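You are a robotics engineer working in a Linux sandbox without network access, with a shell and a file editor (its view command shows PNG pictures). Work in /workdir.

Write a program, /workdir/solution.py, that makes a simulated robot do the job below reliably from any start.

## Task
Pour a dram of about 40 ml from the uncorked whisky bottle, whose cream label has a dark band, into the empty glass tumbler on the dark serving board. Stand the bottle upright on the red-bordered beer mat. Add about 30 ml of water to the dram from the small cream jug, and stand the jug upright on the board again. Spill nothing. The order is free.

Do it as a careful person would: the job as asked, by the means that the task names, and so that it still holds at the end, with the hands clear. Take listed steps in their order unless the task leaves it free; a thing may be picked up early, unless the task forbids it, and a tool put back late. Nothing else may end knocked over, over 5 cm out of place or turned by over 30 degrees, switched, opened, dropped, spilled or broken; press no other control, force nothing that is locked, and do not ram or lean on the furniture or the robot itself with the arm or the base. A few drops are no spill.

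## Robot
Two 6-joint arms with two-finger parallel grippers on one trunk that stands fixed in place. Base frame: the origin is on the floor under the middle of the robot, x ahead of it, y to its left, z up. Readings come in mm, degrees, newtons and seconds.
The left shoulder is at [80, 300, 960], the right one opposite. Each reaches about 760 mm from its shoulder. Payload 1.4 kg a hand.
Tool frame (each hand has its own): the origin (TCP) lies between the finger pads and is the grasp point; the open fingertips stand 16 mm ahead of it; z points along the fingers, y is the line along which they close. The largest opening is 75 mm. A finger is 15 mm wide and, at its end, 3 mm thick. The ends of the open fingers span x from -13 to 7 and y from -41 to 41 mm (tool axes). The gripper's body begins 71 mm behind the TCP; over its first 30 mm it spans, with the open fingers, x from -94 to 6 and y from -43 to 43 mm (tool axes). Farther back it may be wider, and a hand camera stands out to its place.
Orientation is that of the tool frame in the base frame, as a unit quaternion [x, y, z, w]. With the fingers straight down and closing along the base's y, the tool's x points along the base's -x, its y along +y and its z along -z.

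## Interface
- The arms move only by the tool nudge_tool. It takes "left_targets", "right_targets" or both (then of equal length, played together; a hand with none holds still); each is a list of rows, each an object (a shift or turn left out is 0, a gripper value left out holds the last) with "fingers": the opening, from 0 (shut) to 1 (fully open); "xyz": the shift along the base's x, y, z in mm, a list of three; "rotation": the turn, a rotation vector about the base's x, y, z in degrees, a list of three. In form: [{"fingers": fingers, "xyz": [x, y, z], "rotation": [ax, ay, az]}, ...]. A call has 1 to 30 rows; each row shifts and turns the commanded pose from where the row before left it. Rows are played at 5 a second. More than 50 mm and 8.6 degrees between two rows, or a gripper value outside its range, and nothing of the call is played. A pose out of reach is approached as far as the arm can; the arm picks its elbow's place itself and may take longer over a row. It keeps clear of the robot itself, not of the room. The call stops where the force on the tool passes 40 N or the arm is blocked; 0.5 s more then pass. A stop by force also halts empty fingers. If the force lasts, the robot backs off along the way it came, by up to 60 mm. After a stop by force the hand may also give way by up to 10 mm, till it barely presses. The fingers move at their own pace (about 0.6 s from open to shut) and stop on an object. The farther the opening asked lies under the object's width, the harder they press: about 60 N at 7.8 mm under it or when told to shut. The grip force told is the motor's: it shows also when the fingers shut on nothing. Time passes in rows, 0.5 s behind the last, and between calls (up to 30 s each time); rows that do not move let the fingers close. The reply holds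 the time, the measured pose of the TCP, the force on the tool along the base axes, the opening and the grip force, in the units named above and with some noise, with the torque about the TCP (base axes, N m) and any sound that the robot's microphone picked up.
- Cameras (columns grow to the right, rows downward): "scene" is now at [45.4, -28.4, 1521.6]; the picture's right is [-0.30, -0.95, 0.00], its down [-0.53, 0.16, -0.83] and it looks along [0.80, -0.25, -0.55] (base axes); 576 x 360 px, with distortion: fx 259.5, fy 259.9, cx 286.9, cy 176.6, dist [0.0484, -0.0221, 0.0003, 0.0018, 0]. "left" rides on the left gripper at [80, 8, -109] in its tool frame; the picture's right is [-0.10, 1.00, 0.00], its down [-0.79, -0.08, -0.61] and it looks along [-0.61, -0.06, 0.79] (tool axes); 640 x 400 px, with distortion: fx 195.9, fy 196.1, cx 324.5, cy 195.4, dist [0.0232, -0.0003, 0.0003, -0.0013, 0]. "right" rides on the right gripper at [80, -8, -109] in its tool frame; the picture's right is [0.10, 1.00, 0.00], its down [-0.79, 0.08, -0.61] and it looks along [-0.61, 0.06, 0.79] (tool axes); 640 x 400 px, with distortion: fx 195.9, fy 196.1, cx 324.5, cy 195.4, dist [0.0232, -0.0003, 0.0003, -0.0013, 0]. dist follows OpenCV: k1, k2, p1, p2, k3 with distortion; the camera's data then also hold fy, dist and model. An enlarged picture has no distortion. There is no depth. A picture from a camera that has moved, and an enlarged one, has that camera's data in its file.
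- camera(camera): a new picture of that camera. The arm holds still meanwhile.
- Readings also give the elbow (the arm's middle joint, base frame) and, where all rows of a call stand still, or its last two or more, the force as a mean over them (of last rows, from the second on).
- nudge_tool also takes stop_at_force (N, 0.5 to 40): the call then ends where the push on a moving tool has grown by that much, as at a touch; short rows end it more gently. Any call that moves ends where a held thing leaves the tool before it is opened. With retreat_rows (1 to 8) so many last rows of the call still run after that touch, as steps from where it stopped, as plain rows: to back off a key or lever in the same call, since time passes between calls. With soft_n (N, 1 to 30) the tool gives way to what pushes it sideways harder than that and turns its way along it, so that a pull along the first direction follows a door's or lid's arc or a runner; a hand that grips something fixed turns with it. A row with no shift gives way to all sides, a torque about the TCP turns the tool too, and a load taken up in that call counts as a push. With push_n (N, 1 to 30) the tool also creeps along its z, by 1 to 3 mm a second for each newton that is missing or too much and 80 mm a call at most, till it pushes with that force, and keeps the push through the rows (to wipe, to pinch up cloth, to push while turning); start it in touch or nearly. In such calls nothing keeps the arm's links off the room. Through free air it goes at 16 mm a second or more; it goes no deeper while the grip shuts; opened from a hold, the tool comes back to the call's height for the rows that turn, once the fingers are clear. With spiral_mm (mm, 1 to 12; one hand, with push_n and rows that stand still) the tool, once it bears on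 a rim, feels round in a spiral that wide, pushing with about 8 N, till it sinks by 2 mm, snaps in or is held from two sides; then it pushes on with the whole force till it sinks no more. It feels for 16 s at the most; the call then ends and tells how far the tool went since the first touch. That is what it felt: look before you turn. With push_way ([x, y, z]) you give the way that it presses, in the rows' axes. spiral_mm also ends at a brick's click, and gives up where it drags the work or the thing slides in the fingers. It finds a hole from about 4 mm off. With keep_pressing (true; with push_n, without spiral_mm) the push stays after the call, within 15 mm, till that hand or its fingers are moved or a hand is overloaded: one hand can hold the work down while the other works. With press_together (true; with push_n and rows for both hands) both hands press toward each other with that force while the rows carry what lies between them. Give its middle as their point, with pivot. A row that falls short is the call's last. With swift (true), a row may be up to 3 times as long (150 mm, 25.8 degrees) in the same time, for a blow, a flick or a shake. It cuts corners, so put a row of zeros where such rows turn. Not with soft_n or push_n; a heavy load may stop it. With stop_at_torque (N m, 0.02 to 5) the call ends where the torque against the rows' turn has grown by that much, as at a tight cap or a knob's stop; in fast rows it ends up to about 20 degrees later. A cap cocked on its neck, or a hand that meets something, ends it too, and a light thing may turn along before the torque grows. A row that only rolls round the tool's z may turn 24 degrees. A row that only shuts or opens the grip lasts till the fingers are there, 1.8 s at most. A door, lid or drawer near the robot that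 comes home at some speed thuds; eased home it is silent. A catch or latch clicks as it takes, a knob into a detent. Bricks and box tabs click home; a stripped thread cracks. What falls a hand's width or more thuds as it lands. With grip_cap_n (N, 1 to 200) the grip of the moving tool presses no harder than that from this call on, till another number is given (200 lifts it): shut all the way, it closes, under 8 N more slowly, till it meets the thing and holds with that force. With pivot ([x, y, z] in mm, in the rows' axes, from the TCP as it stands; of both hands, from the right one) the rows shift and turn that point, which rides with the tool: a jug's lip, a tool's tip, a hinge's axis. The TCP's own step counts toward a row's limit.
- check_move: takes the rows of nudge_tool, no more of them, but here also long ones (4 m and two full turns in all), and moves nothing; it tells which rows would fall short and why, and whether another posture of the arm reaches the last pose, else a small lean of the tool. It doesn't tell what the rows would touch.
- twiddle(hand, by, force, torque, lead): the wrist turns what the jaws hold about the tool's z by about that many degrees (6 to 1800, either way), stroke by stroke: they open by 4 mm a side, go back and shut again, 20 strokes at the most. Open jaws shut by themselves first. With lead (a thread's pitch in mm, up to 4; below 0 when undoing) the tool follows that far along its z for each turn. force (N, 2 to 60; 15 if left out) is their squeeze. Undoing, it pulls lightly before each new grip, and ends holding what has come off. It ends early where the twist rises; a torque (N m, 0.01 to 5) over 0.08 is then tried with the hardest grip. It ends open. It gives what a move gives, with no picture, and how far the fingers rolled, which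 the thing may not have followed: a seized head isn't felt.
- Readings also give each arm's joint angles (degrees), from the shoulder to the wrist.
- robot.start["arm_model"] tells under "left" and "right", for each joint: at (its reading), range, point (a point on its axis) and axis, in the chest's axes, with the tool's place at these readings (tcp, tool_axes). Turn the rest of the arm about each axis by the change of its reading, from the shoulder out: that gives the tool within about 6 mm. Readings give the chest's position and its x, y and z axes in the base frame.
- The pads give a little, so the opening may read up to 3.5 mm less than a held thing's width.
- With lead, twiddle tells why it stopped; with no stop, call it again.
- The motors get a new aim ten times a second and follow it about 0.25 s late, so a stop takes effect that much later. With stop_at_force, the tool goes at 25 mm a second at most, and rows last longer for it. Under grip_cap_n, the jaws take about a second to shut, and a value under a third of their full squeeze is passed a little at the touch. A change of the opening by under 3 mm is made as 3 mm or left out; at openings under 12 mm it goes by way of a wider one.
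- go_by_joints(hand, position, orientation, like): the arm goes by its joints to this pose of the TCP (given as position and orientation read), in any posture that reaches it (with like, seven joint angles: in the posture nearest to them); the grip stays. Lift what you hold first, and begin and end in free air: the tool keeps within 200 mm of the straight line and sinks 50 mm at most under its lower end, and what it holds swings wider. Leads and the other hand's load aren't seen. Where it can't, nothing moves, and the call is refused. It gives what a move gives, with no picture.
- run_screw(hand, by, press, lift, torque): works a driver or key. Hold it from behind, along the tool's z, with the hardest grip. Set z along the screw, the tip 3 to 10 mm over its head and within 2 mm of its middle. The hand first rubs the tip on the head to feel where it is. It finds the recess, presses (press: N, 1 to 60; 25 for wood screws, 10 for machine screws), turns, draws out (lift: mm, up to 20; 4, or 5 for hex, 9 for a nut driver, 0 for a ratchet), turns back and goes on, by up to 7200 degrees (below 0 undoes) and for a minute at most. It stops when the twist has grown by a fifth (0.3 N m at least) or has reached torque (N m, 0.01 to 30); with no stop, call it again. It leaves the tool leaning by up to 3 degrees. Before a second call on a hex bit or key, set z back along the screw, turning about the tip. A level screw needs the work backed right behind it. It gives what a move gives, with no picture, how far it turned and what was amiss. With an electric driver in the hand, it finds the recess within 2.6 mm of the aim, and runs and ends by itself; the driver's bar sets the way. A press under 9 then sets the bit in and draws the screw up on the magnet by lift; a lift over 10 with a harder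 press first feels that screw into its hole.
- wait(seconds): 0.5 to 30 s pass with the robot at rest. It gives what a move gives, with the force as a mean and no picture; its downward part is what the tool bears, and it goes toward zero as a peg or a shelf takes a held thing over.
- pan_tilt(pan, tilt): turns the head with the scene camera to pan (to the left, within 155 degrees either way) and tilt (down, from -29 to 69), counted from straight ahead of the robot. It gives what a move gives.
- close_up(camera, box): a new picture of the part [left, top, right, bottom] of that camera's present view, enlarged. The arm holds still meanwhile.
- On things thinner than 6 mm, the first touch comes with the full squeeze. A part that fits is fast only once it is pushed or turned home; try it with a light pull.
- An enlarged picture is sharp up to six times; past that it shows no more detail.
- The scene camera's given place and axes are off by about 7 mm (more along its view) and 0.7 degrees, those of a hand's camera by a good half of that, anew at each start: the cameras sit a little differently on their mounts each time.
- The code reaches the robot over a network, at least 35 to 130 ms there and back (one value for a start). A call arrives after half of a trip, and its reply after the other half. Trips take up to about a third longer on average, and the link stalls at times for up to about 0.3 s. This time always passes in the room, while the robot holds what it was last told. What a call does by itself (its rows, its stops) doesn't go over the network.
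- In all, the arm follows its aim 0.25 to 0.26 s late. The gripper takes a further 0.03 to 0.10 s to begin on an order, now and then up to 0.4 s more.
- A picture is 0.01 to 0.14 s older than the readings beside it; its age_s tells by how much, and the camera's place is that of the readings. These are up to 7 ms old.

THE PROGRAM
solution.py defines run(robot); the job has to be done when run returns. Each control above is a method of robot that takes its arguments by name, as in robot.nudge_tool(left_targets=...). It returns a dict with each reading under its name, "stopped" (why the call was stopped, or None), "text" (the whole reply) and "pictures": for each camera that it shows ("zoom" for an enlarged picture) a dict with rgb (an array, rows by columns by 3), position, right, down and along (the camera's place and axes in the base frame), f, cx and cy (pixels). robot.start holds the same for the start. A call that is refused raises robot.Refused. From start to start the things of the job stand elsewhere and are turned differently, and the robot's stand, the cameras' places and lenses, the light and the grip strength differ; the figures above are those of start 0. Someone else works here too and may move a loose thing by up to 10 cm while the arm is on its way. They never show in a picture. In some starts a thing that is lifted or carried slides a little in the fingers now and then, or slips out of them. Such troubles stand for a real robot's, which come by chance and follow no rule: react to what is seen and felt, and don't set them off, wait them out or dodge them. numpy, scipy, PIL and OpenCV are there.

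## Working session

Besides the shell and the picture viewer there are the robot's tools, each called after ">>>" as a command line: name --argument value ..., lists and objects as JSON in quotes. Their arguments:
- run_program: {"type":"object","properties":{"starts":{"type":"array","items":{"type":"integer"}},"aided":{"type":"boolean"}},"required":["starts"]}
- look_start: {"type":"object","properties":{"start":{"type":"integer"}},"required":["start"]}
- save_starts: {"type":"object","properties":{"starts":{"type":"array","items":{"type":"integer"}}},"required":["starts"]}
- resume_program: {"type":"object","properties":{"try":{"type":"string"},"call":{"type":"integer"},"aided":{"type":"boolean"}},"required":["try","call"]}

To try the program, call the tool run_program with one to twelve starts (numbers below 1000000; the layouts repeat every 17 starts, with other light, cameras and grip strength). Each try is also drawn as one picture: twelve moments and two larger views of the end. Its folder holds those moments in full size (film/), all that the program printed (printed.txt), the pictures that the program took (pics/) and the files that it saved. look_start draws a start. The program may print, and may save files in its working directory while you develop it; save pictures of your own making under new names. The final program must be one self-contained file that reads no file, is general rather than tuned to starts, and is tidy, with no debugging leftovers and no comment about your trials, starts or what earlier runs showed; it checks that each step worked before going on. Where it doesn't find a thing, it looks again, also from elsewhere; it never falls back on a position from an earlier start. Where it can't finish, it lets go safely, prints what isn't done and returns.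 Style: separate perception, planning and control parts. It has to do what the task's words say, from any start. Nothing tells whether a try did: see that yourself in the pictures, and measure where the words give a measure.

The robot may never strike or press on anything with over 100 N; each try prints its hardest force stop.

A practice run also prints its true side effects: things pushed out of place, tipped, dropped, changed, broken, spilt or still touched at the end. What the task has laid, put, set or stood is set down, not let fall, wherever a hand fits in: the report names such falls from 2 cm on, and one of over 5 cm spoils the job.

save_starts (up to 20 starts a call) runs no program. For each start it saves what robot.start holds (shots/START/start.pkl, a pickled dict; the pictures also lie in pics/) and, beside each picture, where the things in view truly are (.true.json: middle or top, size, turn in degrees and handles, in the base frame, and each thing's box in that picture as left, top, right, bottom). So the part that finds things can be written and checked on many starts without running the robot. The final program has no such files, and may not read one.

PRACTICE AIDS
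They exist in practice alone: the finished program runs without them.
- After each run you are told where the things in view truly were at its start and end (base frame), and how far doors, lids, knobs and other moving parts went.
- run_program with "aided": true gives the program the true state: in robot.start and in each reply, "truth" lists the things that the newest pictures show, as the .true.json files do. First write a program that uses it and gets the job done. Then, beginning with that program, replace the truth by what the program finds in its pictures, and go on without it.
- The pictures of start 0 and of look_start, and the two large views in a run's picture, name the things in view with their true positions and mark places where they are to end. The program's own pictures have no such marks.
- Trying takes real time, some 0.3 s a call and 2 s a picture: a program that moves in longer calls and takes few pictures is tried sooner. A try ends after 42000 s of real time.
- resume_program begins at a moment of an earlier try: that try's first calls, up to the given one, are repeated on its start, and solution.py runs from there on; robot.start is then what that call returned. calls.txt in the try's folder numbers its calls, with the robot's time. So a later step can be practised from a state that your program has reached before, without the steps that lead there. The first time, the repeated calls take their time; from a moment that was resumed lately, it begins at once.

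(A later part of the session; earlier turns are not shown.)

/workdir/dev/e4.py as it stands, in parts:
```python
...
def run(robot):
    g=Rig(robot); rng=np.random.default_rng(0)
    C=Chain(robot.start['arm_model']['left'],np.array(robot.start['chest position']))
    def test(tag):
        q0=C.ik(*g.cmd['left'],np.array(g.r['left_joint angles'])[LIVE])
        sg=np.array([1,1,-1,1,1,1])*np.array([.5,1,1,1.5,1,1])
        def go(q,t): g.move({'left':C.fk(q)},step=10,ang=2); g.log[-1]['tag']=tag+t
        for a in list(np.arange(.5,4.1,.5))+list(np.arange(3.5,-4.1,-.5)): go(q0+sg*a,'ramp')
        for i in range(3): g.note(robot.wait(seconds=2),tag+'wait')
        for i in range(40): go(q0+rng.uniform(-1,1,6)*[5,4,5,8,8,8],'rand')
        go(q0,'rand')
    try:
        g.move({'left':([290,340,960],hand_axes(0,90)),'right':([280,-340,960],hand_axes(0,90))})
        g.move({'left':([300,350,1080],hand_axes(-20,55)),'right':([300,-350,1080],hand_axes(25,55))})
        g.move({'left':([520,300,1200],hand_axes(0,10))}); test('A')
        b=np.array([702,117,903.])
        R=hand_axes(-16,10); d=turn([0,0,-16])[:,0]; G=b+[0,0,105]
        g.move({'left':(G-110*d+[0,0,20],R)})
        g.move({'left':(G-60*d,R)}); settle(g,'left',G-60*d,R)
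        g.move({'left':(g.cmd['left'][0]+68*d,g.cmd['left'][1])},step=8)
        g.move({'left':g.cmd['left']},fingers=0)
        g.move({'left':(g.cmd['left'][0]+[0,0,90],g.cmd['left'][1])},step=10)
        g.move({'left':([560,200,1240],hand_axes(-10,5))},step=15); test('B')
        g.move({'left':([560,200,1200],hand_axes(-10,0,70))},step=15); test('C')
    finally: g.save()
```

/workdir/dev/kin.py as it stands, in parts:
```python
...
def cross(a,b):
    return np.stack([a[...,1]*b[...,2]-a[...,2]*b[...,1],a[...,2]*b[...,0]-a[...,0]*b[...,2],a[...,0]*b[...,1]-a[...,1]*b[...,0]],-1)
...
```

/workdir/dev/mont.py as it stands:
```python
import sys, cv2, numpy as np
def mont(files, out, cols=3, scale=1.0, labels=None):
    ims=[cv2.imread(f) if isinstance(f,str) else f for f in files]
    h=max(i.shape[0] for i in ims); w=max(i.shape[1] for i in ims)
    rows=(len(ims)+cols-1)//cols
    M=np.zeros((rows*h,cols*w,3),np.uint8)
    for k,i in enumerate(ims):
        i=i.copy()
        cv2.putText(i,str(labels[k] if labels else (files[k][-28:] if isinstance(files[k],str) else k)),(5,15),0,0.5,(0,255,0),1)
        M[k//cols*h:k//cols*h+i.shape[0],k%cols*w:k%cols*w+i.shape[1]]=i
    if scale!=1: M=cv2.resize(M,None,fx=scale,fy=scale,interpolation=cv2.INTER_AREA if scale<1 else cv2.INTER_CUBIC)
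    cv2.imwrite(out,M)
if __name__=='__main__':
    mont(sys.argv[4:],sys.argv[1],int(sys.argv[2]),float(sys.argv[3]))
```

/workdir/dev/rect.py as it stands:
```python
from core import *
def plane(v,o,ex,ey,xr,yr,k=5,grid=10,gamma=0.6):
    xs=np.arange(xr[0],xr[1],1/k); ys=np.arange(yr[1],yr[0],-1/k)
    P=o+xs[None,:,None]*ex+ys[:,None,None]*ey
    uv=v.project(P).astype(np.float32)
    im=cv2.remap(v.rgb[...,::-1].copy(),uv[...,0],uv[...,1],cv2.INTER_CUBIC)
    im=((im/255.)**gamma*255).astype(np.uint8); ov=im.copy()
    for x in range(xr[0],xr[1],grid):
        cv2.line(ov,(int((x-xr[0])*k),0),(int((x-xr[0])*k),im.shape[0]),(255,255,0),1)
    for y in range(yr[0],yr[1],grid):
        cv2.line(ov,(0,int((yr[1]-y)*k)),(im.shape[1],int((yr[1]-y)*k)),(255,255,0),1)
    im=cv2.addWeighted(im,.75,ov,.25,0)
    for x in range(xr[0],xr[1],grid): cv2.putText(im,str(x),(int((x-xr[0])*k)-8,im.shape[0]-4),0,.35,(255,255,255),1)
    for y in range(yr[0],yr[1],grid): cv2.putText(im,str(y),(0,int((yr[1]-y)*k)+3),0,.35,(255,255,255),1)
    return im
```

```bash
mkdir -p /workdir/src; cd /workdir/src; cat > a_head.py <<'E'
"""Pour a dram of whisky, stand the bottle on the beer mat and add water from the jug.

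Lengths are in mm, angles in degrees, volumes in ml. A pose is a 4 x 4 matrix.
The parts, in order: geometry, perception, planning, control and the job itself.
"""
from dataclasses import dataclass, field

import cv2
import numpy as np
from scipy.spatial.transform import Rotation

DRAM_ML = 40.0
WATER_ML = 30.0

COUNTER_Z = 903.0
BOARD_SIZE = (220.0, 365.0, 28.0)
BOARD_Z = COUNTER_Z + BOARD_SIZE[2]
MAT_SIZE = (94.0, 94.0, 2.0)


class Trouble(Exception):
    """A step cannot be done or did not work."""


# ======================================================================================
# Geometry
# ======================================================================================

UP = np.array([0.0, 0.0, 1.0])


def length(v):
    return np.linalg.norm(v, axis=-1)


def unit(v):
    v = np.asarray(v, float)
    return v / np.maximum(length(v), 1e-9)[..., None]


def wrap(angle):
    return (angle + 180.0) % 360.0 - 180.0


def bearing(v):
    return np.degrees(np.arctan2(v[..., 1], v[..., 0]))


def compass(angle):
    """The level unit vector with this bearing."""
    a = np.radians(angle)
    return np.stack([np.cos(a), np.sin(a), np.zeros_like(a)], -1)


def turn(vector):
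    """Rotation matrices of rotation vectors."""
    v = np.asarray(vector, float)
    return Rotation.from_rotvec(v.reshape(-1, 3), degrees=True).as_matrix().reshape(v.shape + (3,))


def turn_of(matrix):
    """Rotation vectors of rotation matrices or poses."""
    m = np.asarray(matrix)[..., :3, :3]
    return Rotation.from_matrix(m.reshape(-1, 3, 3)).as_rotvec(degrees=True).reshape(m.shape[:-1])


def pose(place=(0, 0, 0), axes=np.eye(3)):
    place, axes = np.asarray(place, float), np.asarray(axes, float)
    out = np.zeros(np.broadcast_shapes(place.shape[:-1], axes.shape[:-2]) + (4, 4))
    out[..., :3, :3], out[..., :3, 3], out[..., 3, 3] = axes, place, 1.0
    return out


def place_of(p):
    return p[..., :3, 3]


def axes_of(p):
    return p[..., :3, :3]


def standing(place, yaw=0.0):
    return pose(place, turn(np.multiply.outer(yaw, UP)))


def yaw_of(p):
    return bearing(p[..., :3, 0])


def lean_of(p):
    return np.degrees(np.arccos(np.clip(p[..., 2, 2], -1, 1)))


def shifted(p, by):
    return pose(by) @ p


def inverse(p):
    return np.linalg.inv(p)


def carry(p, points):
    """Points (n x 3, or one) given in the frame of p, in the frame that p is given in."""
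    points = np.asarray(points, float)
    if points.ndim == 1:
        return axes_of(p) @ points + place_of(p)
    return points @ np.swapaxes(axes_of(p), -1, -2) + place_of(p)[..., None, :]


def nudged(p, step, about):
    """p shifted by step[:3] and turned by step[3:] about a point."""
    spin = turn(step[..., 3:])
    return pose(about - spin @ about + step[..., :3], spin) @ p


def gap(a, b):
    """The shift and the turn that lead from pose a to pose b, as six numbers."""
    spin = axes_of(b) @ np.swapaxes(axes_of(a), -1, -2)
    return np.concatenate([place_of(b) - place_of(a), turn_of(spin)], -1)


def line(a, b, mm, degrees):
    """Poses on the straight way from a (left out) to b, no farther apart than given."""
    d = gap(a, b)
    count = int(max(1, np.ceil(length(d[:3]) / mm), np.ceil(length(d[3:]) / degrees)))
    return nudged(a, np.arange(1, count + 1)[:, None] / count * d, place_of(a))


E
cat > b_shapes.py <<'E'
# ======================================================================================
# Perception: what things look like
# ======================================================================================
# An outline is an n x 6 array: points on a thing's visible edges, and the edges' directions.

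def stroke(corners, step=3.0):
    """Outline along a polyline."""
    corners = np.asarray(corners, float)
    run = np.r_[0, np.cumsum(length(np.diff(corners, axis=0)))]
    at = np.arange(step / 2, run[-1], step)
    leg = np.searchsorted(run, at) - 1
    way = unit(corners[leg + 1] - corners[leg])
    return np.hstack([corners[leg] + way * (at - run[leg])[:, None], way])


def ring(radius, z, middle=0.0, half=180.0, step=3.0):
    return stroke(compass(np.linspace(middle - half, middle + half, 90)) * radius + z * UP, step)


def rectangle(half_x, half_y, z, step):
    signs = ((1, 1), (-1, 1), (-1, -1), (1, -1), (1, 1))
    return stroke([(a * half_x, b * half_y, z) for a, b in signs], step)


def flanks(profile, eye, step=3.0):
    """The two sides of a turned body with this (radius, height) profile, as seen from eye."""
    r, _, z, dr, _, dz = stroke([(r, 0, z) for r, z in profile], step).T
    cosine = (r + dr / np.maximum(dz, 1e-3) * (eye[2] - z)) / length(eye[:2])
    seen = np.abs(cosine) < 0.95
    r, z, dr, dz = (v[seen, None] for v in (r, z, dr, dz))
    sides = []
    for sign in (1, -1):
        out = compass(bearing(eye) + sign * np.degrees(np.arccos(cosine[seen])))
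        sides.append(np.hstack([out * r + z * UP, out * dr + dz * UP]))
    return np.vstack(sides)


BOTTLE = ((32.3, 3), (32.3, 164), (29, 176), (16.5, 208), (14.6, 218), (14.6, 225), (13.4, 274))
BOTTLE_BORE = 10.0
TUMBLER = ((32.2, 0), (34, 88))
TUMBLER_INSIDE = ((29.7, 11), (31.6, 88))
JUG = ((34, 0.5), (36, 3), (36.5, 8), (36.5, 16), (35.6, 27), (34, 42), (32, 58), (30.7, 68),
       (31.2, 76), (32.5, 86))
JUG_HANDLE = ((34, 67), (40, 76.5), (48, 80), (57, 77), (63.5, 68), (65.5, 58), (62.5, 44),
              (55, 30), (46, 20), (38, 14))
JUG_HANDLE_RADIUS = 3.7
JUG_SPOUT = 6.0
JAR = ((38.5, 0), (39, 150))
DASHER = ((21, 1), (21, 58), (11, 76), (10.5, 84))


def bottle_outline(eye):
    near = bearing(eye)
    mouth = 180 if eye[2] > 274 else 80
    return np.vstack([flanks(BOTTLE[:6], eye, 4), flanks(BOTTLE[5:], eye, 1.5),
                      ring(13.4, 274, near, mouth, 1), ring(14.6, 225, near, 80, 1.5),
                      ring(31.5, 1, near, 80), ring(32.5, 45, step=6), ring(32.5, 149, step=6)])


def tumbler_outline(eye):
    return np.vstack([flanks(TUMBLER, eye), ring(33, 87.5, step=2),
                      ring(32, 0.5, bearing(eye), 80)])


def jug_outline(eye):
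    around = np.linspace(-180, 180, 121)
    spout = JUG_SPOUT * np.exp(-(around / 19.0) ** 2)[:, None]
    parts = [flanks(JUG, eye), ring(35, 1.5, bearing(eye), 60)]
    for radius in (32.5, 29.5):
        parts.append(stroke(compass(around) * (radius + spout) + 86 * UP))
    core = stroke([(-r, 0, z) for r, z in JUG_HANDLE], 2)
    sight = unit(core[:, :3] - eye)
    back = np.linspace(5, 90, 12)[:, None, None]
    before = core[:, :3] - back * sight
    seen = ~((length(before[..., :2]) < 33) & (before[..., 2] < 86)).any(0)
    across = unit(np.cross(sight, core[:, 3:])) * JUG_HANDLE_RADIUS
    parts += [np.hstack([core[:, :3] + s * across, core[:, 3:]])[seen] for s in (1, -1)]
    return np.vstack(parts)


def jar_outline(eye):
    return np.vstack([flanks(JAR, eye, 4), ring(38, 149.5), ring(38, 0.5, bearing(eye), 80)])


def dasher_outline(eye):
    return np.vstack([flanks(DASHER, eye, 2), flanks(((3, 102), (2.3, 124)), eye, 2),
                      ring(20.5, 0.5, bearing(eye), 80, 2)])


def board_outline(eye):
    x, y, z = BOARD_SIZE[0] / 2, BOARD_SIZE[1] / 2, BOARD_SIZE[2]
    foot = rectangle(x, y, 0, 5)
    facing = np.cross(eye - foot[:, :3], foot[:, 3:])[:, 2] > 0
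    return np.vstack([rectangle(x, y, z, 5), rectangle(x - 4, y - 4, z, 5), foot[facing]])


def mat_outline(eye):
    return np.vstack([rectangle(half, half, MAT_SIZE[2], 4) for half in (47, 42.5, 38)])


@dataclass(frozen=True)
class Kind:
    outline: object
    radius: float
    height: float
    foot_z: float
    period: float = 0.0     # of its look as it is turned; 0 for round things


KINDS = {
    "board": Kind(board_outline, 213, BOARD_SIZE[2], COUNTER_Z, 180),
    "mat": Kind(mat_outline, 66, MAT_SIZE[2], COUNTER_Z, 90),
    "bottle": Kind(bottle_outline, 32.5, 274, COUNTER_Z),
    "tumbler": Kind(tumbler_outline, 34, 88, BOARD_Z),
    "jug": Kind(jug_outline, 36.5, 86, BOARD_Z, 360),
    "jar": Kind(jar_outline, 39, 150, BOARD_Z),
    "dasher": Kind(dasher_outline, 21, 124, BOARD_Z),
}


E
cat > c_view.py <<'E'
# ======================================================================================
# Perception: pictures, and fitting outlines to them
# ======================================================================================

class View:
    """A picture with its camera; the camera's pose has x right, y down and z ahead."""

    def __init__(self, rgb, camera, focal, centre, dist=None):
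        self.rgb, self.camera, self.dist = np.asarray(rgb), camera, dist
        self.focal, self.centre = np.asarray(focal, float), np.asarray(centre, float)
        self.size = np.array(self.rgb.shape[1::-1])
        self.free = np.ones(self.rgb.shape[:2], np.float32)
        self._edges = {}

    @classmethod
    def of(cls, picture):
        axes = np.stack([picture[k] for k in ("right", "down", "along")], 1)
        dist = np.array(picture["dist"], float) if "dist" in picture else None
        return cls(picture["rgb"], pose(picture["position"], turn(turn_of(axes))),
                   (picture["f"], picture.get("fy", picture["f"])),
                   (picture["cx"], picture["cy"]), dist)

    @property
    def eye(self):
        return place_of(self.camera)

    def pixels(self, local):
        """Pixels of points in the camera's own frame."""
        depth = np.maximum(local[..., 2], 1.0)
        x, y = local[..., 0] / depth, local[..., 1] / depth
        if self.dist is not None:
            k1, k2, p1, p2 = self.dist[:4].tolist()
            x, y = np.clip(x, -3, 3), np.clip(y, -3, 3)
            r2 = np.minimum(x * x + y * y, 4.0)
            gain = 1 + k1 * r2 + k2 * r2 * r2
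            x, y = (x * gain + 2 * p1 * x * y + p2 * (r2 + 2 * x * x),
                    y * gain + 2 * p2 * x * y + p1 * (r2 + 2 * y * y))
        (fx, fy), (cx, cy) = self.focal.tolist(), self.centre.tolist()
        return np.stack([fx * x + cx, fy * y + cy], -1)

    def project(self, points):
        return self.pixels((np.asarray(points, float) - self.eye) @ axes_of(self.camera))

    def rays(self, pixels):
        flat = (np.asarray(pixels, float) - self.centre) / self.focal
        if self.dist is not None:
            flat = cv2.undistortPoints(flat.reshape(-1, 1, 2), np.eye(3),
                                       self.dist).reshape(flat.shape)
        ahead = np.concatenate([flat, np.ones_like(flat[..., :1])], -1)
        return unit(ahead) @ axes_of(self.camera).T

    def edges(self, blur):
        """Edge directions as doubled angles (two channels), evened out for contrast."""
        if not self._edges:
            shade = cv2.GaussianBlur(np.log(self.rgb.astype(np.float32) + 14), (0, 0), 0.8)
            gx = cv2.Scharr(shade, -1, 1, 0, scale=1 / 32)
            gy = cv2.Scharr(shade, -1, 0, 1, scale=1 / 32)
            xx, yy, xy = (gx * gx).sum(2), (gy * gy).sum(2), (gx * gy).sum(2)
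            weight = self.free / (xx + yy + 0.06 ** 2)
            self._edges[0] = np.dstack([(xx - yy) * weight, 2 * xy * weight])
        blur = round(1.5 ** round(np.log(max(blur, 0.7)) / np.log(1.5)), 2)
        if blur not in self._edges:
            self._edges[blur] = cv2.GaussianBlur(self._edges[0], (0, 0), blur)
        return self._edges[blur]

    def match(self, outline, poses, blur_mm=0.0):
        """How well each point of an outline lies on an edge (-1 to 1), for each of the poses."""
        seen = (inverse(self.camera) @ poses.reshape(-1, 4, 4)).astype(np.float32)
        points, ways = outline[:, :3].astype(np.float32), outline[:, 3:].astype(np.float32)
        edges = self.edges(blur_mm * self.focal[0] / np.median(length(carry(seen[0], points))))
        scores = []
        for part in np.array_split(seen, 1 + len(seen) // 500):
            spin = np.swapaxes(axes_of(part), 1, 2)
            local = points @ spin + place_of(part)[:, None]
            at = self.pixels(local)
            du, dv = np.moveaxis(self.pixels(local + ways @ spin) - at, -1, 0)
            found = sample(edges, at)
            scores.append((found[..., 0] * (dv * dv - du * du) - found[..., 1] * 2 * du * dv)
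                          / (du * du + dv * dv + 1e-6))
        return np.vstack(scores)


def sample(image, pixels):
    return cv2.remap(image, np.clip(pixels, -9, 9000).astype(np.float32), None, cv2.INTER_LINEAR)


def outline_in(view, name, at):
    return KINDS[name].outline(carry(inverse(at), view.eye))


def climb(score, spread, rounds=14, count=240):
    """Maximise score(candidates, width) about zero by the cross-entropy method.

    width falls from 1 towards 0 as the search narrows.
    """
    random = np.random.default_rng(1)
    spread = np.asarray(spread, float)
    middle, cover = np.zeros(len(spread)), np.eye(len(spread))
    for k in range(rounds):
        tries = random.multivariate_normal(middle, cover, count * (3 if k == 0 else 1))
        tries[0] = middle
        best = tries[np.argsort(-score(tries * spread, 0.7 ** k))[:count // 10]]
        cover = 0.25 * cover + 0.75 * (best - middle).T @ (best - middle) / len(best)
        middle = best.mean(0)
    return middle * spread


def fit(views, name, guess, spread, pull=0.002):
    """The pose near guess at which a thing fits the views best, and its score in each.

    spread gives the expected error: three shifts, and three turns about the thing's middle.
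    """
    spread = np.asarray(spread, float)
    about = carry(guess, KINDS[name].height / 2 * UP)
    found = np.zeros(6)
    for share in (1.0, 0.2):
        outlines = [outline_in(v, name, nudged(guess, found, about)) for v in views]

        def score(steps, width):
            poses = nudged(guess, found + steps, about)
            blur = 0.4 * width * share * spread[:3].max()
            fits = [v.match(o, poses, blur).mean(1) for v, o in zip(views, outlines)]
            far = (((found + steps) / np.maximum(spread, 1e-6)) ** 2).sum(1)
            return np.mean(fits, 0) - pull * far

        found = found + climb(score, spread * share, rounds=10)
    best = nudged(guess, found, about)
    return best, np.array([v.match(o, best).mean() for v, o in zip(views, outlines)])


def search(view, name, places, yaws=(0.0,), grid=5.0):
    """The best fit of a standing thing among grid places, and its score."""
    kind = KINDS[name]
    cells = np.unique(np.floor(places[:, :2] / 60), axis=0, return_inverse=True)[1].ravel()
    leads = []
    for cell in range(cells.max() + 1):
        here = places[cells == cell]
        best = []
        for yaw in yaws:
            outline = outline_in(view, name, standing(here.mean(0), yaw))[::2]
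            poses = standing(here, yaw)
            scores = view.match(outline, poses, 0.35 * grid).mean(1)
            best.append((scores.max(), poses[scores.argmax()]))
        leads.append(max(best, key=lambda lead: lead[0]))
    leads.sort(key=lambda lead: -lead[0])
    spread = (0.6 * grid, 0.6 * grid, 0, 0, 0, 0.5 * (yaws[1] - yaws[0]) if len(yaws) > 1 else 0)
    fits = [fit([view], name, lead, spread) for _, lead in leads[:4]]
    best, scores = max(fits, key=lambda f: f[1][0])
    return best, scores[0]


def grid_on(frame, x_span, y_span, z, step=5.0):
    """Places on a level grid laid out in the frame of a standing thing."""
    x, y = np.meshgrid(np.arange(*x_span, step), np.arange(*y_span, step))
    places = carry(frame, np.stack([x.ravel(), y.ravel(), 0 * x.ravel()], 1))
    places[:, 2] = z
    return places


def square_up(view, room_yaw, span):
    """The turn of the camera that makes the room's straight edges level or plumb.

    Gives the turn (a rotation vector) and its information matrix, in degrees.
    """
    grey = (np.sqrt(view.rgb.mean(2) / 255) * 255).astype(np.uint8)
    found = cv2.createLineSegmentDetector(cv2.LSD_REFINE_STD, 0.8, 0.6, 1.2).detect(grey)[0]
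    if found is None:
        return np.zeros(3), np.zeros((3, 3))
    ends = found.reshape(-1, 2, 2)
    size = length(ends[:, 0] - ends[:, 1])
    keep = (size > 15) & (sample(view.free, ends.mean(1)[None])[0] > 0.5)
    if keep.sum() < 12:
        return np.zeros(3), np.zeros((3, 3))
    rays, size = view.rays(ends[keep]), size[keep]
    normals = unit(np.cross(rays[:, 0], rays[:, 1]))
    room = turn(room_yaw * UP)
    lever = np.sqrt(1.001 - (unit(rays.sum(1)) @ room) ** 2)
    steps = [np.arange(-s, s + 0.1, 1.25) if s > 1 else [0.0] for s in span]
    tries = turn(np.stack(np.meshgrid(*steps), -1).reshape(-1, 3))
    misses = (np.abs(normals @ np.swapaxes(tries, 1, 2) @ room) / lever).min(2)
    spin = tries[(np.exp(-(misses / 0.022) ** 2) @ np.minimum(size, 100)).argmax()]
    noise, each = 0.35 / size + 0.002, np.arange(len(size))
    for _ in range(12):
        turned = normals @ spin.T
        misses = turned @ room / lever
        axis = np.abs(misses).argmin(1)
        miss = misses[each, axis]
        slope = np.radians(np.cross(turned, room.T[axis])) / lever[each, axis][:, None]
        weighted = slope.T / (noise * (1 + (miss / (2 * noise)) ** 2)) ** 2
        spin = turn(-np.linalg.solve(weighted @ slope + 0.03 * np.eye(3), weighted @ miss)) @ spin
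    return turn_of(spin), weighted @ slope


E
cd ../dev; cat > tools.py <<'E'
import sys,glob,pickle,os,time,types
import numpy as np, cv2
np.set_printoptions(precision=2,suppress=True,linewidth=200)
src=''.join(open(f).read() for f in sorted(glob.glob('/workdir/src/*.py')))
open('/workdir/dev/sol.py','w').write(src)
import sol
from sol import *
from mont import mont
def load(run):
    run=glob.glob('/workdir/runs/'+run)[0]
    L=pickle.load(open(run+'/log.pkl','rb'))
    files=sorted((f for f in glob.glob(run+'/pics/*.png') if '/000_' not in f),key=lambda f:int(os.path.basename(f).split('_')[0])); k=0
    for l in L:
        l['views']={}
        for c,p in l['pics'].items():
            if l['n']==0: f=f'{run}/pics/000_{c}.png'
            else:
                if k>=len(files): continue
                f=files[k]; k+=1
            l['file']=f
            l['views'][c]=l['view']=View.of(dict(p,rgb=cv2.imread(f)[...,::-1].copy()))
    return L
NAMES={'serving board':'board','beer mat':'mat','whisky bottle':'bottle','medium tumbler':'tumbler','water jug':'jug','glass jar':'jar','dasher bottle':'dasher'}
def truth(T):
    out={}
    for k,t in T.items():
        if k not in NAMES: continue
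        n=NAMES[k]; p=np.r_[t['centre'][:2],KINDS[n].foot_z]; y=t['yaw']
        if n=='board': y+=90
        if n=='jug': y+=180; p+=16*compass(y)
        out[n]=standing(p,y)
    return out
def draw(v,things,k=1,gamma=.6,im=None):
    if im is None: im=cv2.resize(((v.rgb[...,::-1]/255.)**gamma*255).astype(np.uint8),None,fx=k,fy=k,interpolation=cv2.INTER_CUBIC)
    for n,P in things.items():
        o=outline_in(v,n,P); s=v.match(o,P)[0]
        for (u,w),q in zip((v.project(carry(P,o[:,:3]))+.5)*k-.5,s):
            if abs(u)<5000 and abs(w)<5000: cv2.circle(im,(int(u*16),int(w*16)),12 if k>1 else 6,(0,255,0) if q>.3 else (255,0,255),-1,cv2.LINE_AA,4)
    return im
E
cat > t5.py <<'E'
from tools import *
ims=[]
L=load('005_start5'); T=truth(L[-1]['truth']); V={l['tag']:l['view'] for l in L[::-1] if 'view' in l}
w,_=square_up(V['scene'],0,(2,2,2))
for v in V.values(): v.camera=nudged(v.camera,np.r_[0,0,0,w],v.eye)
v=V['tileR']; t0=time.time()
B,s=fit([v],'board',T['board'],(8,8,8,0,0,1),pull=0); print(gap(T['board'],B),s,time.time()-t0)
for v in V.values(): v.camera=shifted(v.camera,-gap(T['board'],B)[:3])
T['board']=shifted(B,-gap(T['board'],B)[:3])
for n,tag in(('jar','tileR'),('dasher','tileR'),('bottle','whisky bottle'),('tumbler','medium tumbler'),('jug','water jug'),('mat','beer mat')):
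    P,s=fit([V[tag]],n,T[n],(4,4,0,0,0,3 if KINDS[n].period else 0)); print(n,gap(T[n],P),s); T[n]=P
ims=[draw(V['tileR'],{k:T[k] for k in('board','jar','dasher')},2)[80:560,230:1030],draw(V['whisky bottle'],{'bottle':T['bottle']},2)[:,400:750],draw(V['medium tumbler'],{'tumbler':T['tumbler'],'board':T['board']},2)[100:716,350:850],draw(V['water jug'],{'jug':T['jug']},2)[80:600,300:850],draw(V['beer mat'],{'mat':T['mat']},2)[150:600,300:850]]
pad=lambda i,h,w:np.pad(i,((0,h-i.shape[0]),(0,w-i.shape[1]),(0,0)))
cv2.imwrite('m1.png',np.vstack([np.hstack([pad(ims[1],716,350),pad(ims[2],716,500),pad(ims[3],716,550)]),np.hstack([pad(ims[0],480,850),pad(ims[4],480,550)])]))
E
python3 t5.py
```

```text
[  8.69  -0.71 -16.49   0.     0.     0.76] [0.74] 0.09015011787414551
jar [ 4.77 -4.52  0.    0.    0.    0.  ] [0.61]
dasher [0.8 1.  0.  0.  0.  0. ] [0.46]
bottle [1.92 4.22 0.   0.   0.   0.  ] [0.44]
tumbler [-0.73  0.18  0.    0.    0.    0.  ] [0.68]
jug [ 1.54 -0.91  0.    0.    0.    1.23] [0.62]
mat [-4.06  2.56  0.    0.    0.   -0.06] [0.7]
```

View /workdir/dev/m1.png

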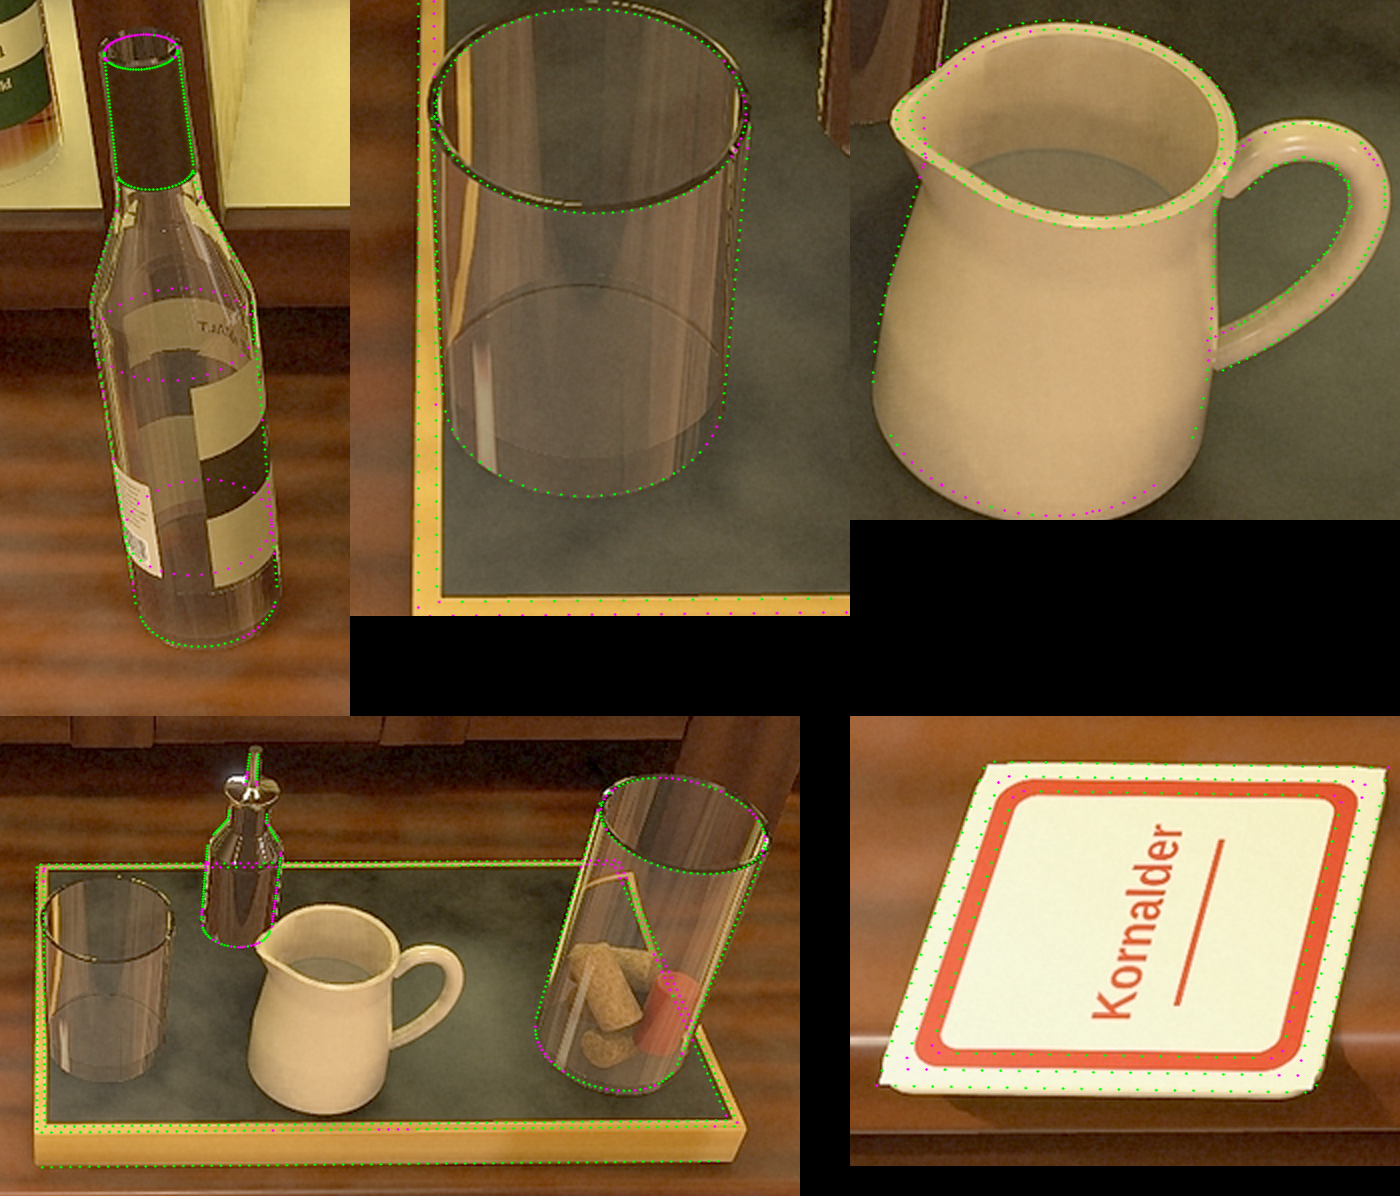

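```bash
cd /workdir/dev; cat > t6.py <<'E'
from tools import *
D=[]
for run in sorted(glob.glob('../runs/00[456]_*')):
    L=load(os.path.basename(run)); T=truth(L[-1]['truth'])
    if len(T)<6: continue
    V={l['tag']:l['view'] for l in L[::-1] if 'view' in l}
    pairs=[(n,V[t]) for n,t in(('board','tileR'),('jar','tileR'),('dasher','tileR'),('bottle','whisky bottle'),('tumbler','medium tumbler'),('jug','water jug'),('mat','beer mat')) if n in T]
    cam=V['scene'].camera.copy(); about=np.array([600,-50,950.])
    for sp,b in(((9,9,9,.6,.6,.6),5),((2,2,2,.3,.3,.3),1)):
        O=[outline_in(v,n,T[n]) for n,v in pairs]
        def score(st,w):
            M=nudged(np.eye(4),st,about); return sum(v.match(o,M@T[n],b*w).mean(1)*(0.2 if n=='board' else 1) for (n,v),o in zip(pairs,O))
        st=climb(score,sp); M=inverse(nudged(np.eye(4),st,about))
        for v in set(v for n,v in pairs): v.camera=M@v.camera
    print(os.path.basename(run),gap(cam,pairs[0][1].camera),end=' ')
    for n,v in pairs:
        P,s=fit([v],n,T[n],(.5,.5,0,0,0,.5 if KINDS[n].period else 0),pull=0.01); T[n]=P; print('%.2f'%s[0],end=' ')
    print()
    D.append({n:(v,T[n]) for n,v in pairs})
for d in D:
    for v,P in d.values(): v._edges={}
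pickle.dump(D,open('D.pkl','wb'))
E
python3 t6.py; cat > t7.py <<'E'
from tools import *
D=pickle.load(open('D.pkl','rb'))
def scan(n,label,f,A,B=(0,)):
    S=np.array([[np.mean([d[n][0].match(f(a,b,carry(inverse(d[n][1]),d[n][0].eye)),d[n][1]).mean() for d in D if n in d]) for b in B] for a in A])
    if len(B)==1:
        s=S[:,0]; print(label,[(round(float(A[i]),2),round(float(s[i]),2)) for i in range(1,len(A)-1) if s[i]>s[i-1] and s[i]>=s[i+1] and s[i]>.25])
    else: i,j=np.unravel_index(S.argmax(),S.shape); print(label,A[i],B[j],S.max())
ar=np.arange
scan('board','y',lambda a,b,e:np.vstack([stroke([(-100,s*a,28),(100,s*a,28)]) for s in(1,-1)]),ar(170,190,.25))
scan('board','x',lambda a,b,e:np.vstack([stroke([(s*a,-170,28),(s*a,170,28)]) for s in(1,-1)]),ar(100,118,.25))
scan('board','foot',lambda a,b,e:stroke([(-a,-170,0),(-a,170,0)]),ar(100,118,.25))
scan('mat','mat',lambda a,b,e:rectangle(a,a,2,4),ar(30,52,.25))
scan('bottle','rings',lambda a,b,e:ring(32.5,a),ar(20,180,.5))
scan('bottle','foot',lambda a,b,e:ring(31.5,a,bearing(e),70),ar(-5,10,.5))
scan('bottle','caps',lambda a,b,e:ring(14.6,a,bearing(e),70),ar(215,235,.5))
scan('bottle','top',lambda a,b,e:ring(b,a),ar(268,280,.5),ar(8,16,.5))
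for z0,z1 in((10,150),(228,240),(258,272)): scan('bottle','r%d'%z0,lambda a,b,e:flanks(((a,z0),(a,z1)),e),ar(8,36,.25))
scan('tumbler','rim',lambda a,b,e:ring(b,a),ar(84,92,.5),ar(30,36,.25))
scan('tumbler','floor far',lambda a,b,e:ring(b,a,bearing(e)+180,80),ar(5,18,.5),ar(26,34,.5))
scan('tumbler','floor',lambda a,b,e:ring(b,a),ar(5,18,.5),ar(26,34,.25))
scan('tumbler','foot',lambda a,b,e:ring(32,a,bearing(e),70),ar(-5,5,.25))
for z0,z1 in((5,20),(70,85)): scan('tumbler','r%d'%z0,lambda a,b,e:flanks(((a,z0),(a+.3,z1)),e),ar(24,38,.25))
scan('jug','rim',lambda a,b,e:ring(a,86,180,130),ar(26,36,.25))
scan('jug','foot',lambda a,b,e:ring(35,a,bearing(e),50),ar(-5,5,.25))
for an in (0,8,16,24,32,40): scan('jug','spout%d'%an,lambda a,b,e:np.vstack([stroke([compass(s*(an-3))*(a+b)+86*UP,compass(s*(an+3))*(a-b)+86*UP],1) for s in(1,-1)]),ar(26,44,.25),((0,.5,.7,.6,.3,.1)[an//8],))
E
python3 t7.py
```

```text
004_start0 [-10.01  11.94   0.89  -0.61  -0.24   0.02] 0.67 0.36 0.57 0.00 0.61 0.67 0.80 
004_start1 [ 12.15  -4.49 -16.17   0.67   0.4    0.24] 0.58 0.28 0.58 0.00 0.64 0.60 0.37 
004_start2 [ -7.91  -2.   -13.55   0.64  -0.21  -0.64] 0.72 0.65 0.61 0.06 0.70 0.68 0.70 
005_start10 [ 1.25 -3.27 -0.93  0.39 -0.09  0.25] 0.60 0.34 0.50 0.46 0.62 0.60 0.41 
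005_start11 [-4.8   1.02 -9.04  0.22 -1.09  0.65] 0.66 0.62 0.51 0.54 0.65 0.65 0.75 
005_start12 [ 9.9  -8.49 -9.54  0.11  0.82 -0.15] 0.62 0.66 0.45 0.44 0.64 0.64 0.32 
005_start13 [-10.24   3.47   9.11   0.5    0.09  -0.04] 0.66 0.62 0.40 0.45 0.60 0.68 0.33 
005_start14 [-0.59 -1.84 -1.34  0.29  0.42  0.26] 0.67 0.65 0.52 0.53 0.68 0.66 0.73 
005_start3 [ 3.28  5.49  4.64 -0.5  -1.03 -0.14] 0.58 0.21 0.69 0.53 0.64 0.61 0.76 
005_start4 [-11.94   1.59  -1.44  -0.75  -0.89   0.17] 0.71 0.64 0.39 0.43 0.63 0.62 0.72 
005_start5 [-8.69 -3.22  2.62  0.53 -0.22 -0.01] 0.72 0.62 0.44 0.48 0.67 0.64 0.67 
005_start6 [ 4.96  4.43  0.48 -1.15  0.05 -0.26] 0.60 0.67 0.65 0.51 0.66 0.71 0.57 
005_start8 [-2.8   2.43  5.87 -1.34  0.4  -0.06] 0.68 0.65 0.54 0.51 0.69 0.61 0.58 
005_start9 [-13.74   3.1    1.57   0.45  -0.12   0.28] 0.68 0.55 0.52 0.43 0.65 0.68 0.75 
006_start15 [-5.1  -3.4  -8.35  0.03 -0.18 -0.07] 0.65 0.41 0.62 0.48 0.62 0.68 0.82 
006_start16 [ 3.42 -1.74  0.36  0.25  0.61  0.13] 0.60 0.65 0.56 0.53 0.68 0.65 0.71 
006_start17 [  2.71   0.46 -15.11  -0.32  -0.05   0.36] 0.66 0.33 0.56 0.42 0.65 0.60 0.70 
006_start34 [-9.89  4.88  3.27 -0.57 -0.31 -0.02] 0.66 0.40 0.57 0.42 0.59 0.68 0.81 
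y [(176.0, 0.61), (182.5, 0.57)]
x [(104.75, 0.82), (111.25, 0.62)]
foot [(109.0, 0.91)]
mat [(36.75, 0.77), (41.5, 0.74), (47.25, 0.77)]
rings [(41.0, 0.26)]
foot [(1.0, 0.38)]
caps [(224.0, 0.57)]
top 274.5 15.0 0.27480805
r10 [(32.75, 0.63)]
r228 [(15.0, 0.61)]
r258 [(14.5, 0.54)]
rim 86.5 32.25 0.67240787
floor far 5.0 32.0 0.45119417
floor 9.5 29.5 0.38818657
foot [(0.5, 0.37)]
r5 [(30.5, 0.68), (32.25, 0.8)]
r70 [(27.75, 0.45), (29.25, 0.45), (30.0, 0.45), (30.5, 0.46), (33.75, 0.71)]
rim [(28.75, 0.71), (32.25, 0.73)]
foot [(0.25, 0.95)]
spout0 [(34.25, 0.3), (38.5, 0.81)]
spout8 [(33.5, 0.44), (37.75, 0.86)]
spout16 [(32.75, 0.57), (35.5, 0.85)]
spout24 [(31.0, 0.64), (33.5, 0.85)]
spout32 [(29.5, 0.67), (32.25, 0.82)]
spout40 [(29.25, 0.66), (31.75, 0.8)]
```

```bash
cd /workdir/src; python3 - <<'E'
s=open('b_shapes.py').read()
s=s.replace("BOTTLE = ((32.3, 3), (32.3, 164), (29, 176), (16.5, 208), (14.6, 218), (14.6, 225), (13.4, 274))","BOTTLE = ((32.5, 3), (32.5, 163), (29, 175), (16.5, 207), (14.8, 217), (15, 224), (14.3, 274))")
s=s.replace("ring(13.4, 274, near, mouth, 1), ring(14.6, 225, near, 80, 1.5),","ring(14.2, 274, near, mouth, 1.5), ring(15, 224, near, 80, 1.5),")
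s=s.replace("ring(32.5, 45, step=6), ring(32.5, 149, step=6)","ring(32.5, 41, step=9), ring(32.5, 146, step=9)")
s=s.replace("ring(33, 87.5, step=2)","ring(32.6, 87, step=2)").replace("TUMBLER = ((32.2, 0), (34, 88))","TUMBLER = ((32.1, 0), (34, 88))")
s=s.replace("(31.2, 76), (32.5, 86))","(31.2, 76), (32.2, 86))").replace("JUG_SPOUT = 6.0","JUG_SPOUT = 6.1").replace("/ 19.0","/ 20.0").replace("in (32.5, 29.5)","in (32.2, 28.8)").replace("ring(35, 1.5,","ring(35, 0.3,")
s=s.replace("foot = rectangle(x, y, 0, 5)","foot = rectangle(x - 0.5, y - 0.5, 0.3, 5)").replace("x - 4, y - 4","x - 5.5, y - 6.3").replace("(47, 42.5, 38)","(47.2, 41.5, 36.8)")
open('b_shapes.py','w').write(s)
E
cd ../dev; cat > t8.py <<'E'
from tools import *
from rect import plane
L=load('008*'); ims=[]
for l in L:
    if 'fingers' in l['tag']:
        h=l['tag'].split()[0]; H=pose(l['r'][h+'_position'],Rotation.from_quat(l['r'][h+'_orientation']).as_matrix())
        v=l['view']; v.camera=inverse(H)@v.camera; print(v.camera)
        X,Y,Z=np.eye(3)
        ims.append(np.hstack([plane(v,7*X,Y,Z,(-80,80),(-70,30),4),plane(v,-37.5*Y,X,Z,(-60,20),(-70,30),4),plane(v,37.5*Y,X,Z,(-60,20),(-70,30),4)]))
    if l['n'] in (1,3):
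        im=((l['view'].rgb[...,::-1]/255.)**.6*255).astype(np.uint8).copy()
        for x in range(0,640,50):
            for y in range(0,400,50): cv2.circle(im,(x,y),2 if x%100==0 and y%100==0 else 1,(255,255,0),-1)
        ims.append(im)
cv2.imwrite('m1.png',np.vstack([np.hstack(ims[:2]),np.hstack(ims[2:])]))
E
python3 t8.py
```

```text
[[  -0.09   -0.79   -0.61   79.92]
 [   1.     -0.08   -0.06    7.32]
 [  -0.     -0.61    0.79 -110.03]
 [   0.      0.      0.      1.  ]]
[[   0.1    -0.79   -0.61   78.82]
 [   1.      0.08    0.06   -7.56]
 [   0.     -0.61    0.79 -109.86]
 [   0.      0.      0.      1.  ]]
```

View /workdir/dev/m1.png

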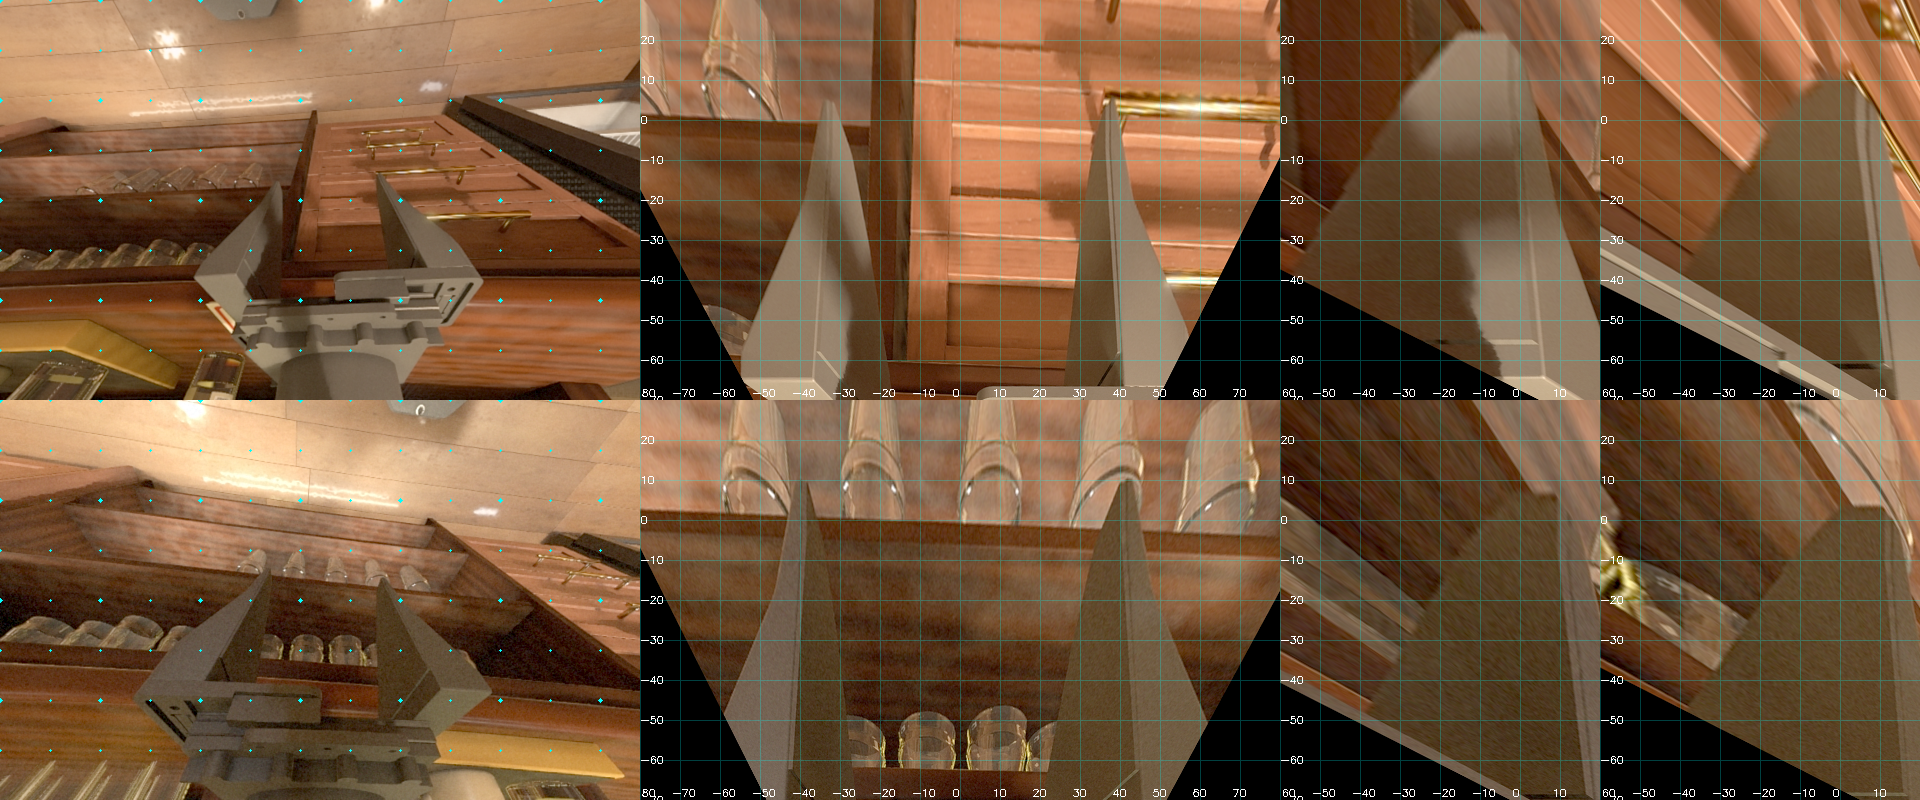

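```bash
cd /workdir/dev; cat > t9.py <<'E'
from tools import *
Vs=[]
for run in sorted(glob.glob('../runs/00[456]_*')):
    l=load(os.path.basename(run))[0]
    for h in('left','right'):
        H=pose(l['r'][h+'_position'],Rotation.from_quat(l['r'][h+'_orientation']).as_matrix()); v=l['views'][h]; v.camera=inverse(H)@v.camera; Vs.append(v)
print(np.mean([v.camera for v in Vs[::2]],0).round(4).tolist(), np.std([v.eye for v in Vs[::2]],0))
def model(a):
    o=[]
    for s in(1,-1):
        o+=[stroke([(6.5,s*a[0],a[9]),(6.5,s*a[1],-20),(6.5,s*a[2],-55)],1.5), stroke([(a[3],s*37.5,7),(a[4],s*37.5,-6),(a[5],s*37.5,-22),(a[6],s*37.5,-36)],2),
            stroke([(a[7],s*37.5,5),(a[7],s*37.5,-60)],3), stroke([(6.5,s*40,a[8]),(6.5,s*58,a[8])],1.5), stroke([(4,s*a[10],-62),(-12,s*a[10],-62)],1.5)]
    return np.vstack(o)
a=np.array([39.5,45.5,59,-4,-14,-21,-33,6.5,-67,9,60]); P=[np.eye(4)]*len(Vs)
for it in range(5):
    o=model(a); St=[];Sc=[]
    for v in Vs:
        st=climb(lambda st,w:v.match(o,pose(st),2*w).mean(1)-0.004*((st/3.5)**2).sum(1),(3.5,3.5,3.5),rounds=10,count=150); St.append(st); Sc.append(v.match(o,pose(st)).mean())
    St=np.array(St); print(St.mean(0),St.std(0),np.mean(Sc).round(2),np.min(Sc).round(2)); St-=St.mean(0)
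    for rep in range(2):
      for i in range(len(a)):
        if i==9: continue
        g=a[i]+np.linspace(-2,2,9)*(1.5 if 3<=i<=7 else 1)/(1+it/2); sc=[]
        for x in g:
            b=a.copy(); b[i]=x; o=model(b); sc.append(np.mean([v.match(o,pose(st)).mean() for v,st in zip(Vs,St)]))
        a[i]=g[np.argmax(sc)]
    print(a)
print(np.mean([v.match(model(a),pose(st))[0] for v,st in zip(Vs,St)],0)[:115:3].round(1))
E
python3 t9.py
```

```text
[[-0.0973, -0.7871, -0.6091, 79.6131], [0.9952, -0.0772, -0.0593, 7.266], [-0.0004, -0.612, 0.7909, -110.1849], [0.0, 0.0, 0.0, 1.0]] [0.19 0.15 0.16]
[0.95 0.38 1.22] [2.76 1.92 3.17] 0.43 0.3
[ 39.5   47.    61.5   -6.25 -20.   -27.   -35.25   9.5  -65.5    9.    58.  ]
[-0.44  0.33  0.97] [3.12 1.92 3.42] 0.51 0.34
[ 39.5   46.67  61.5   -7.75 -21.   -30.   -37.75  10.5  -64.83   9.    57.  ]
[-0.28  0.36  0.91] [3.17 1.88 3.46] 0.53 0.41
[ 39.25  46.67  61.5   -7.75 -21.   -30.38 -37.75  10.12 -64.08   9.    56.  ]
[-0.1   0.37  0.47] [3.15 1.89 3.65] 0.53 0.41
[ 39.45  46.47  61.7   -7.75 -21.3  -30.38 -37.75  10.12 -63.68   9.    56.  ]
[-0.07  0.35  0.32] [3.15 1.9  3.76] 0.53 0.41
[ 39.45  46.47  61.7   -7.75 -21.3  -30.38 -37.75  10.12 -63.52   9.    56.17]
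[ 0.6  0.6  0.6  0.6  0.6  0.6  0.7  0.6  0.7  0.7  0.7  0.8  0.7  0.8  0.7  0.6  0.6  0.6  0.4  0.5  0.5  0.4  0.5  0.6  0.5  0.4  0.6  0.7  0.8  0.8  0.4 -0.   0.4  0.4  0.4 -0.1 -0.  -0.  -0.1]
```

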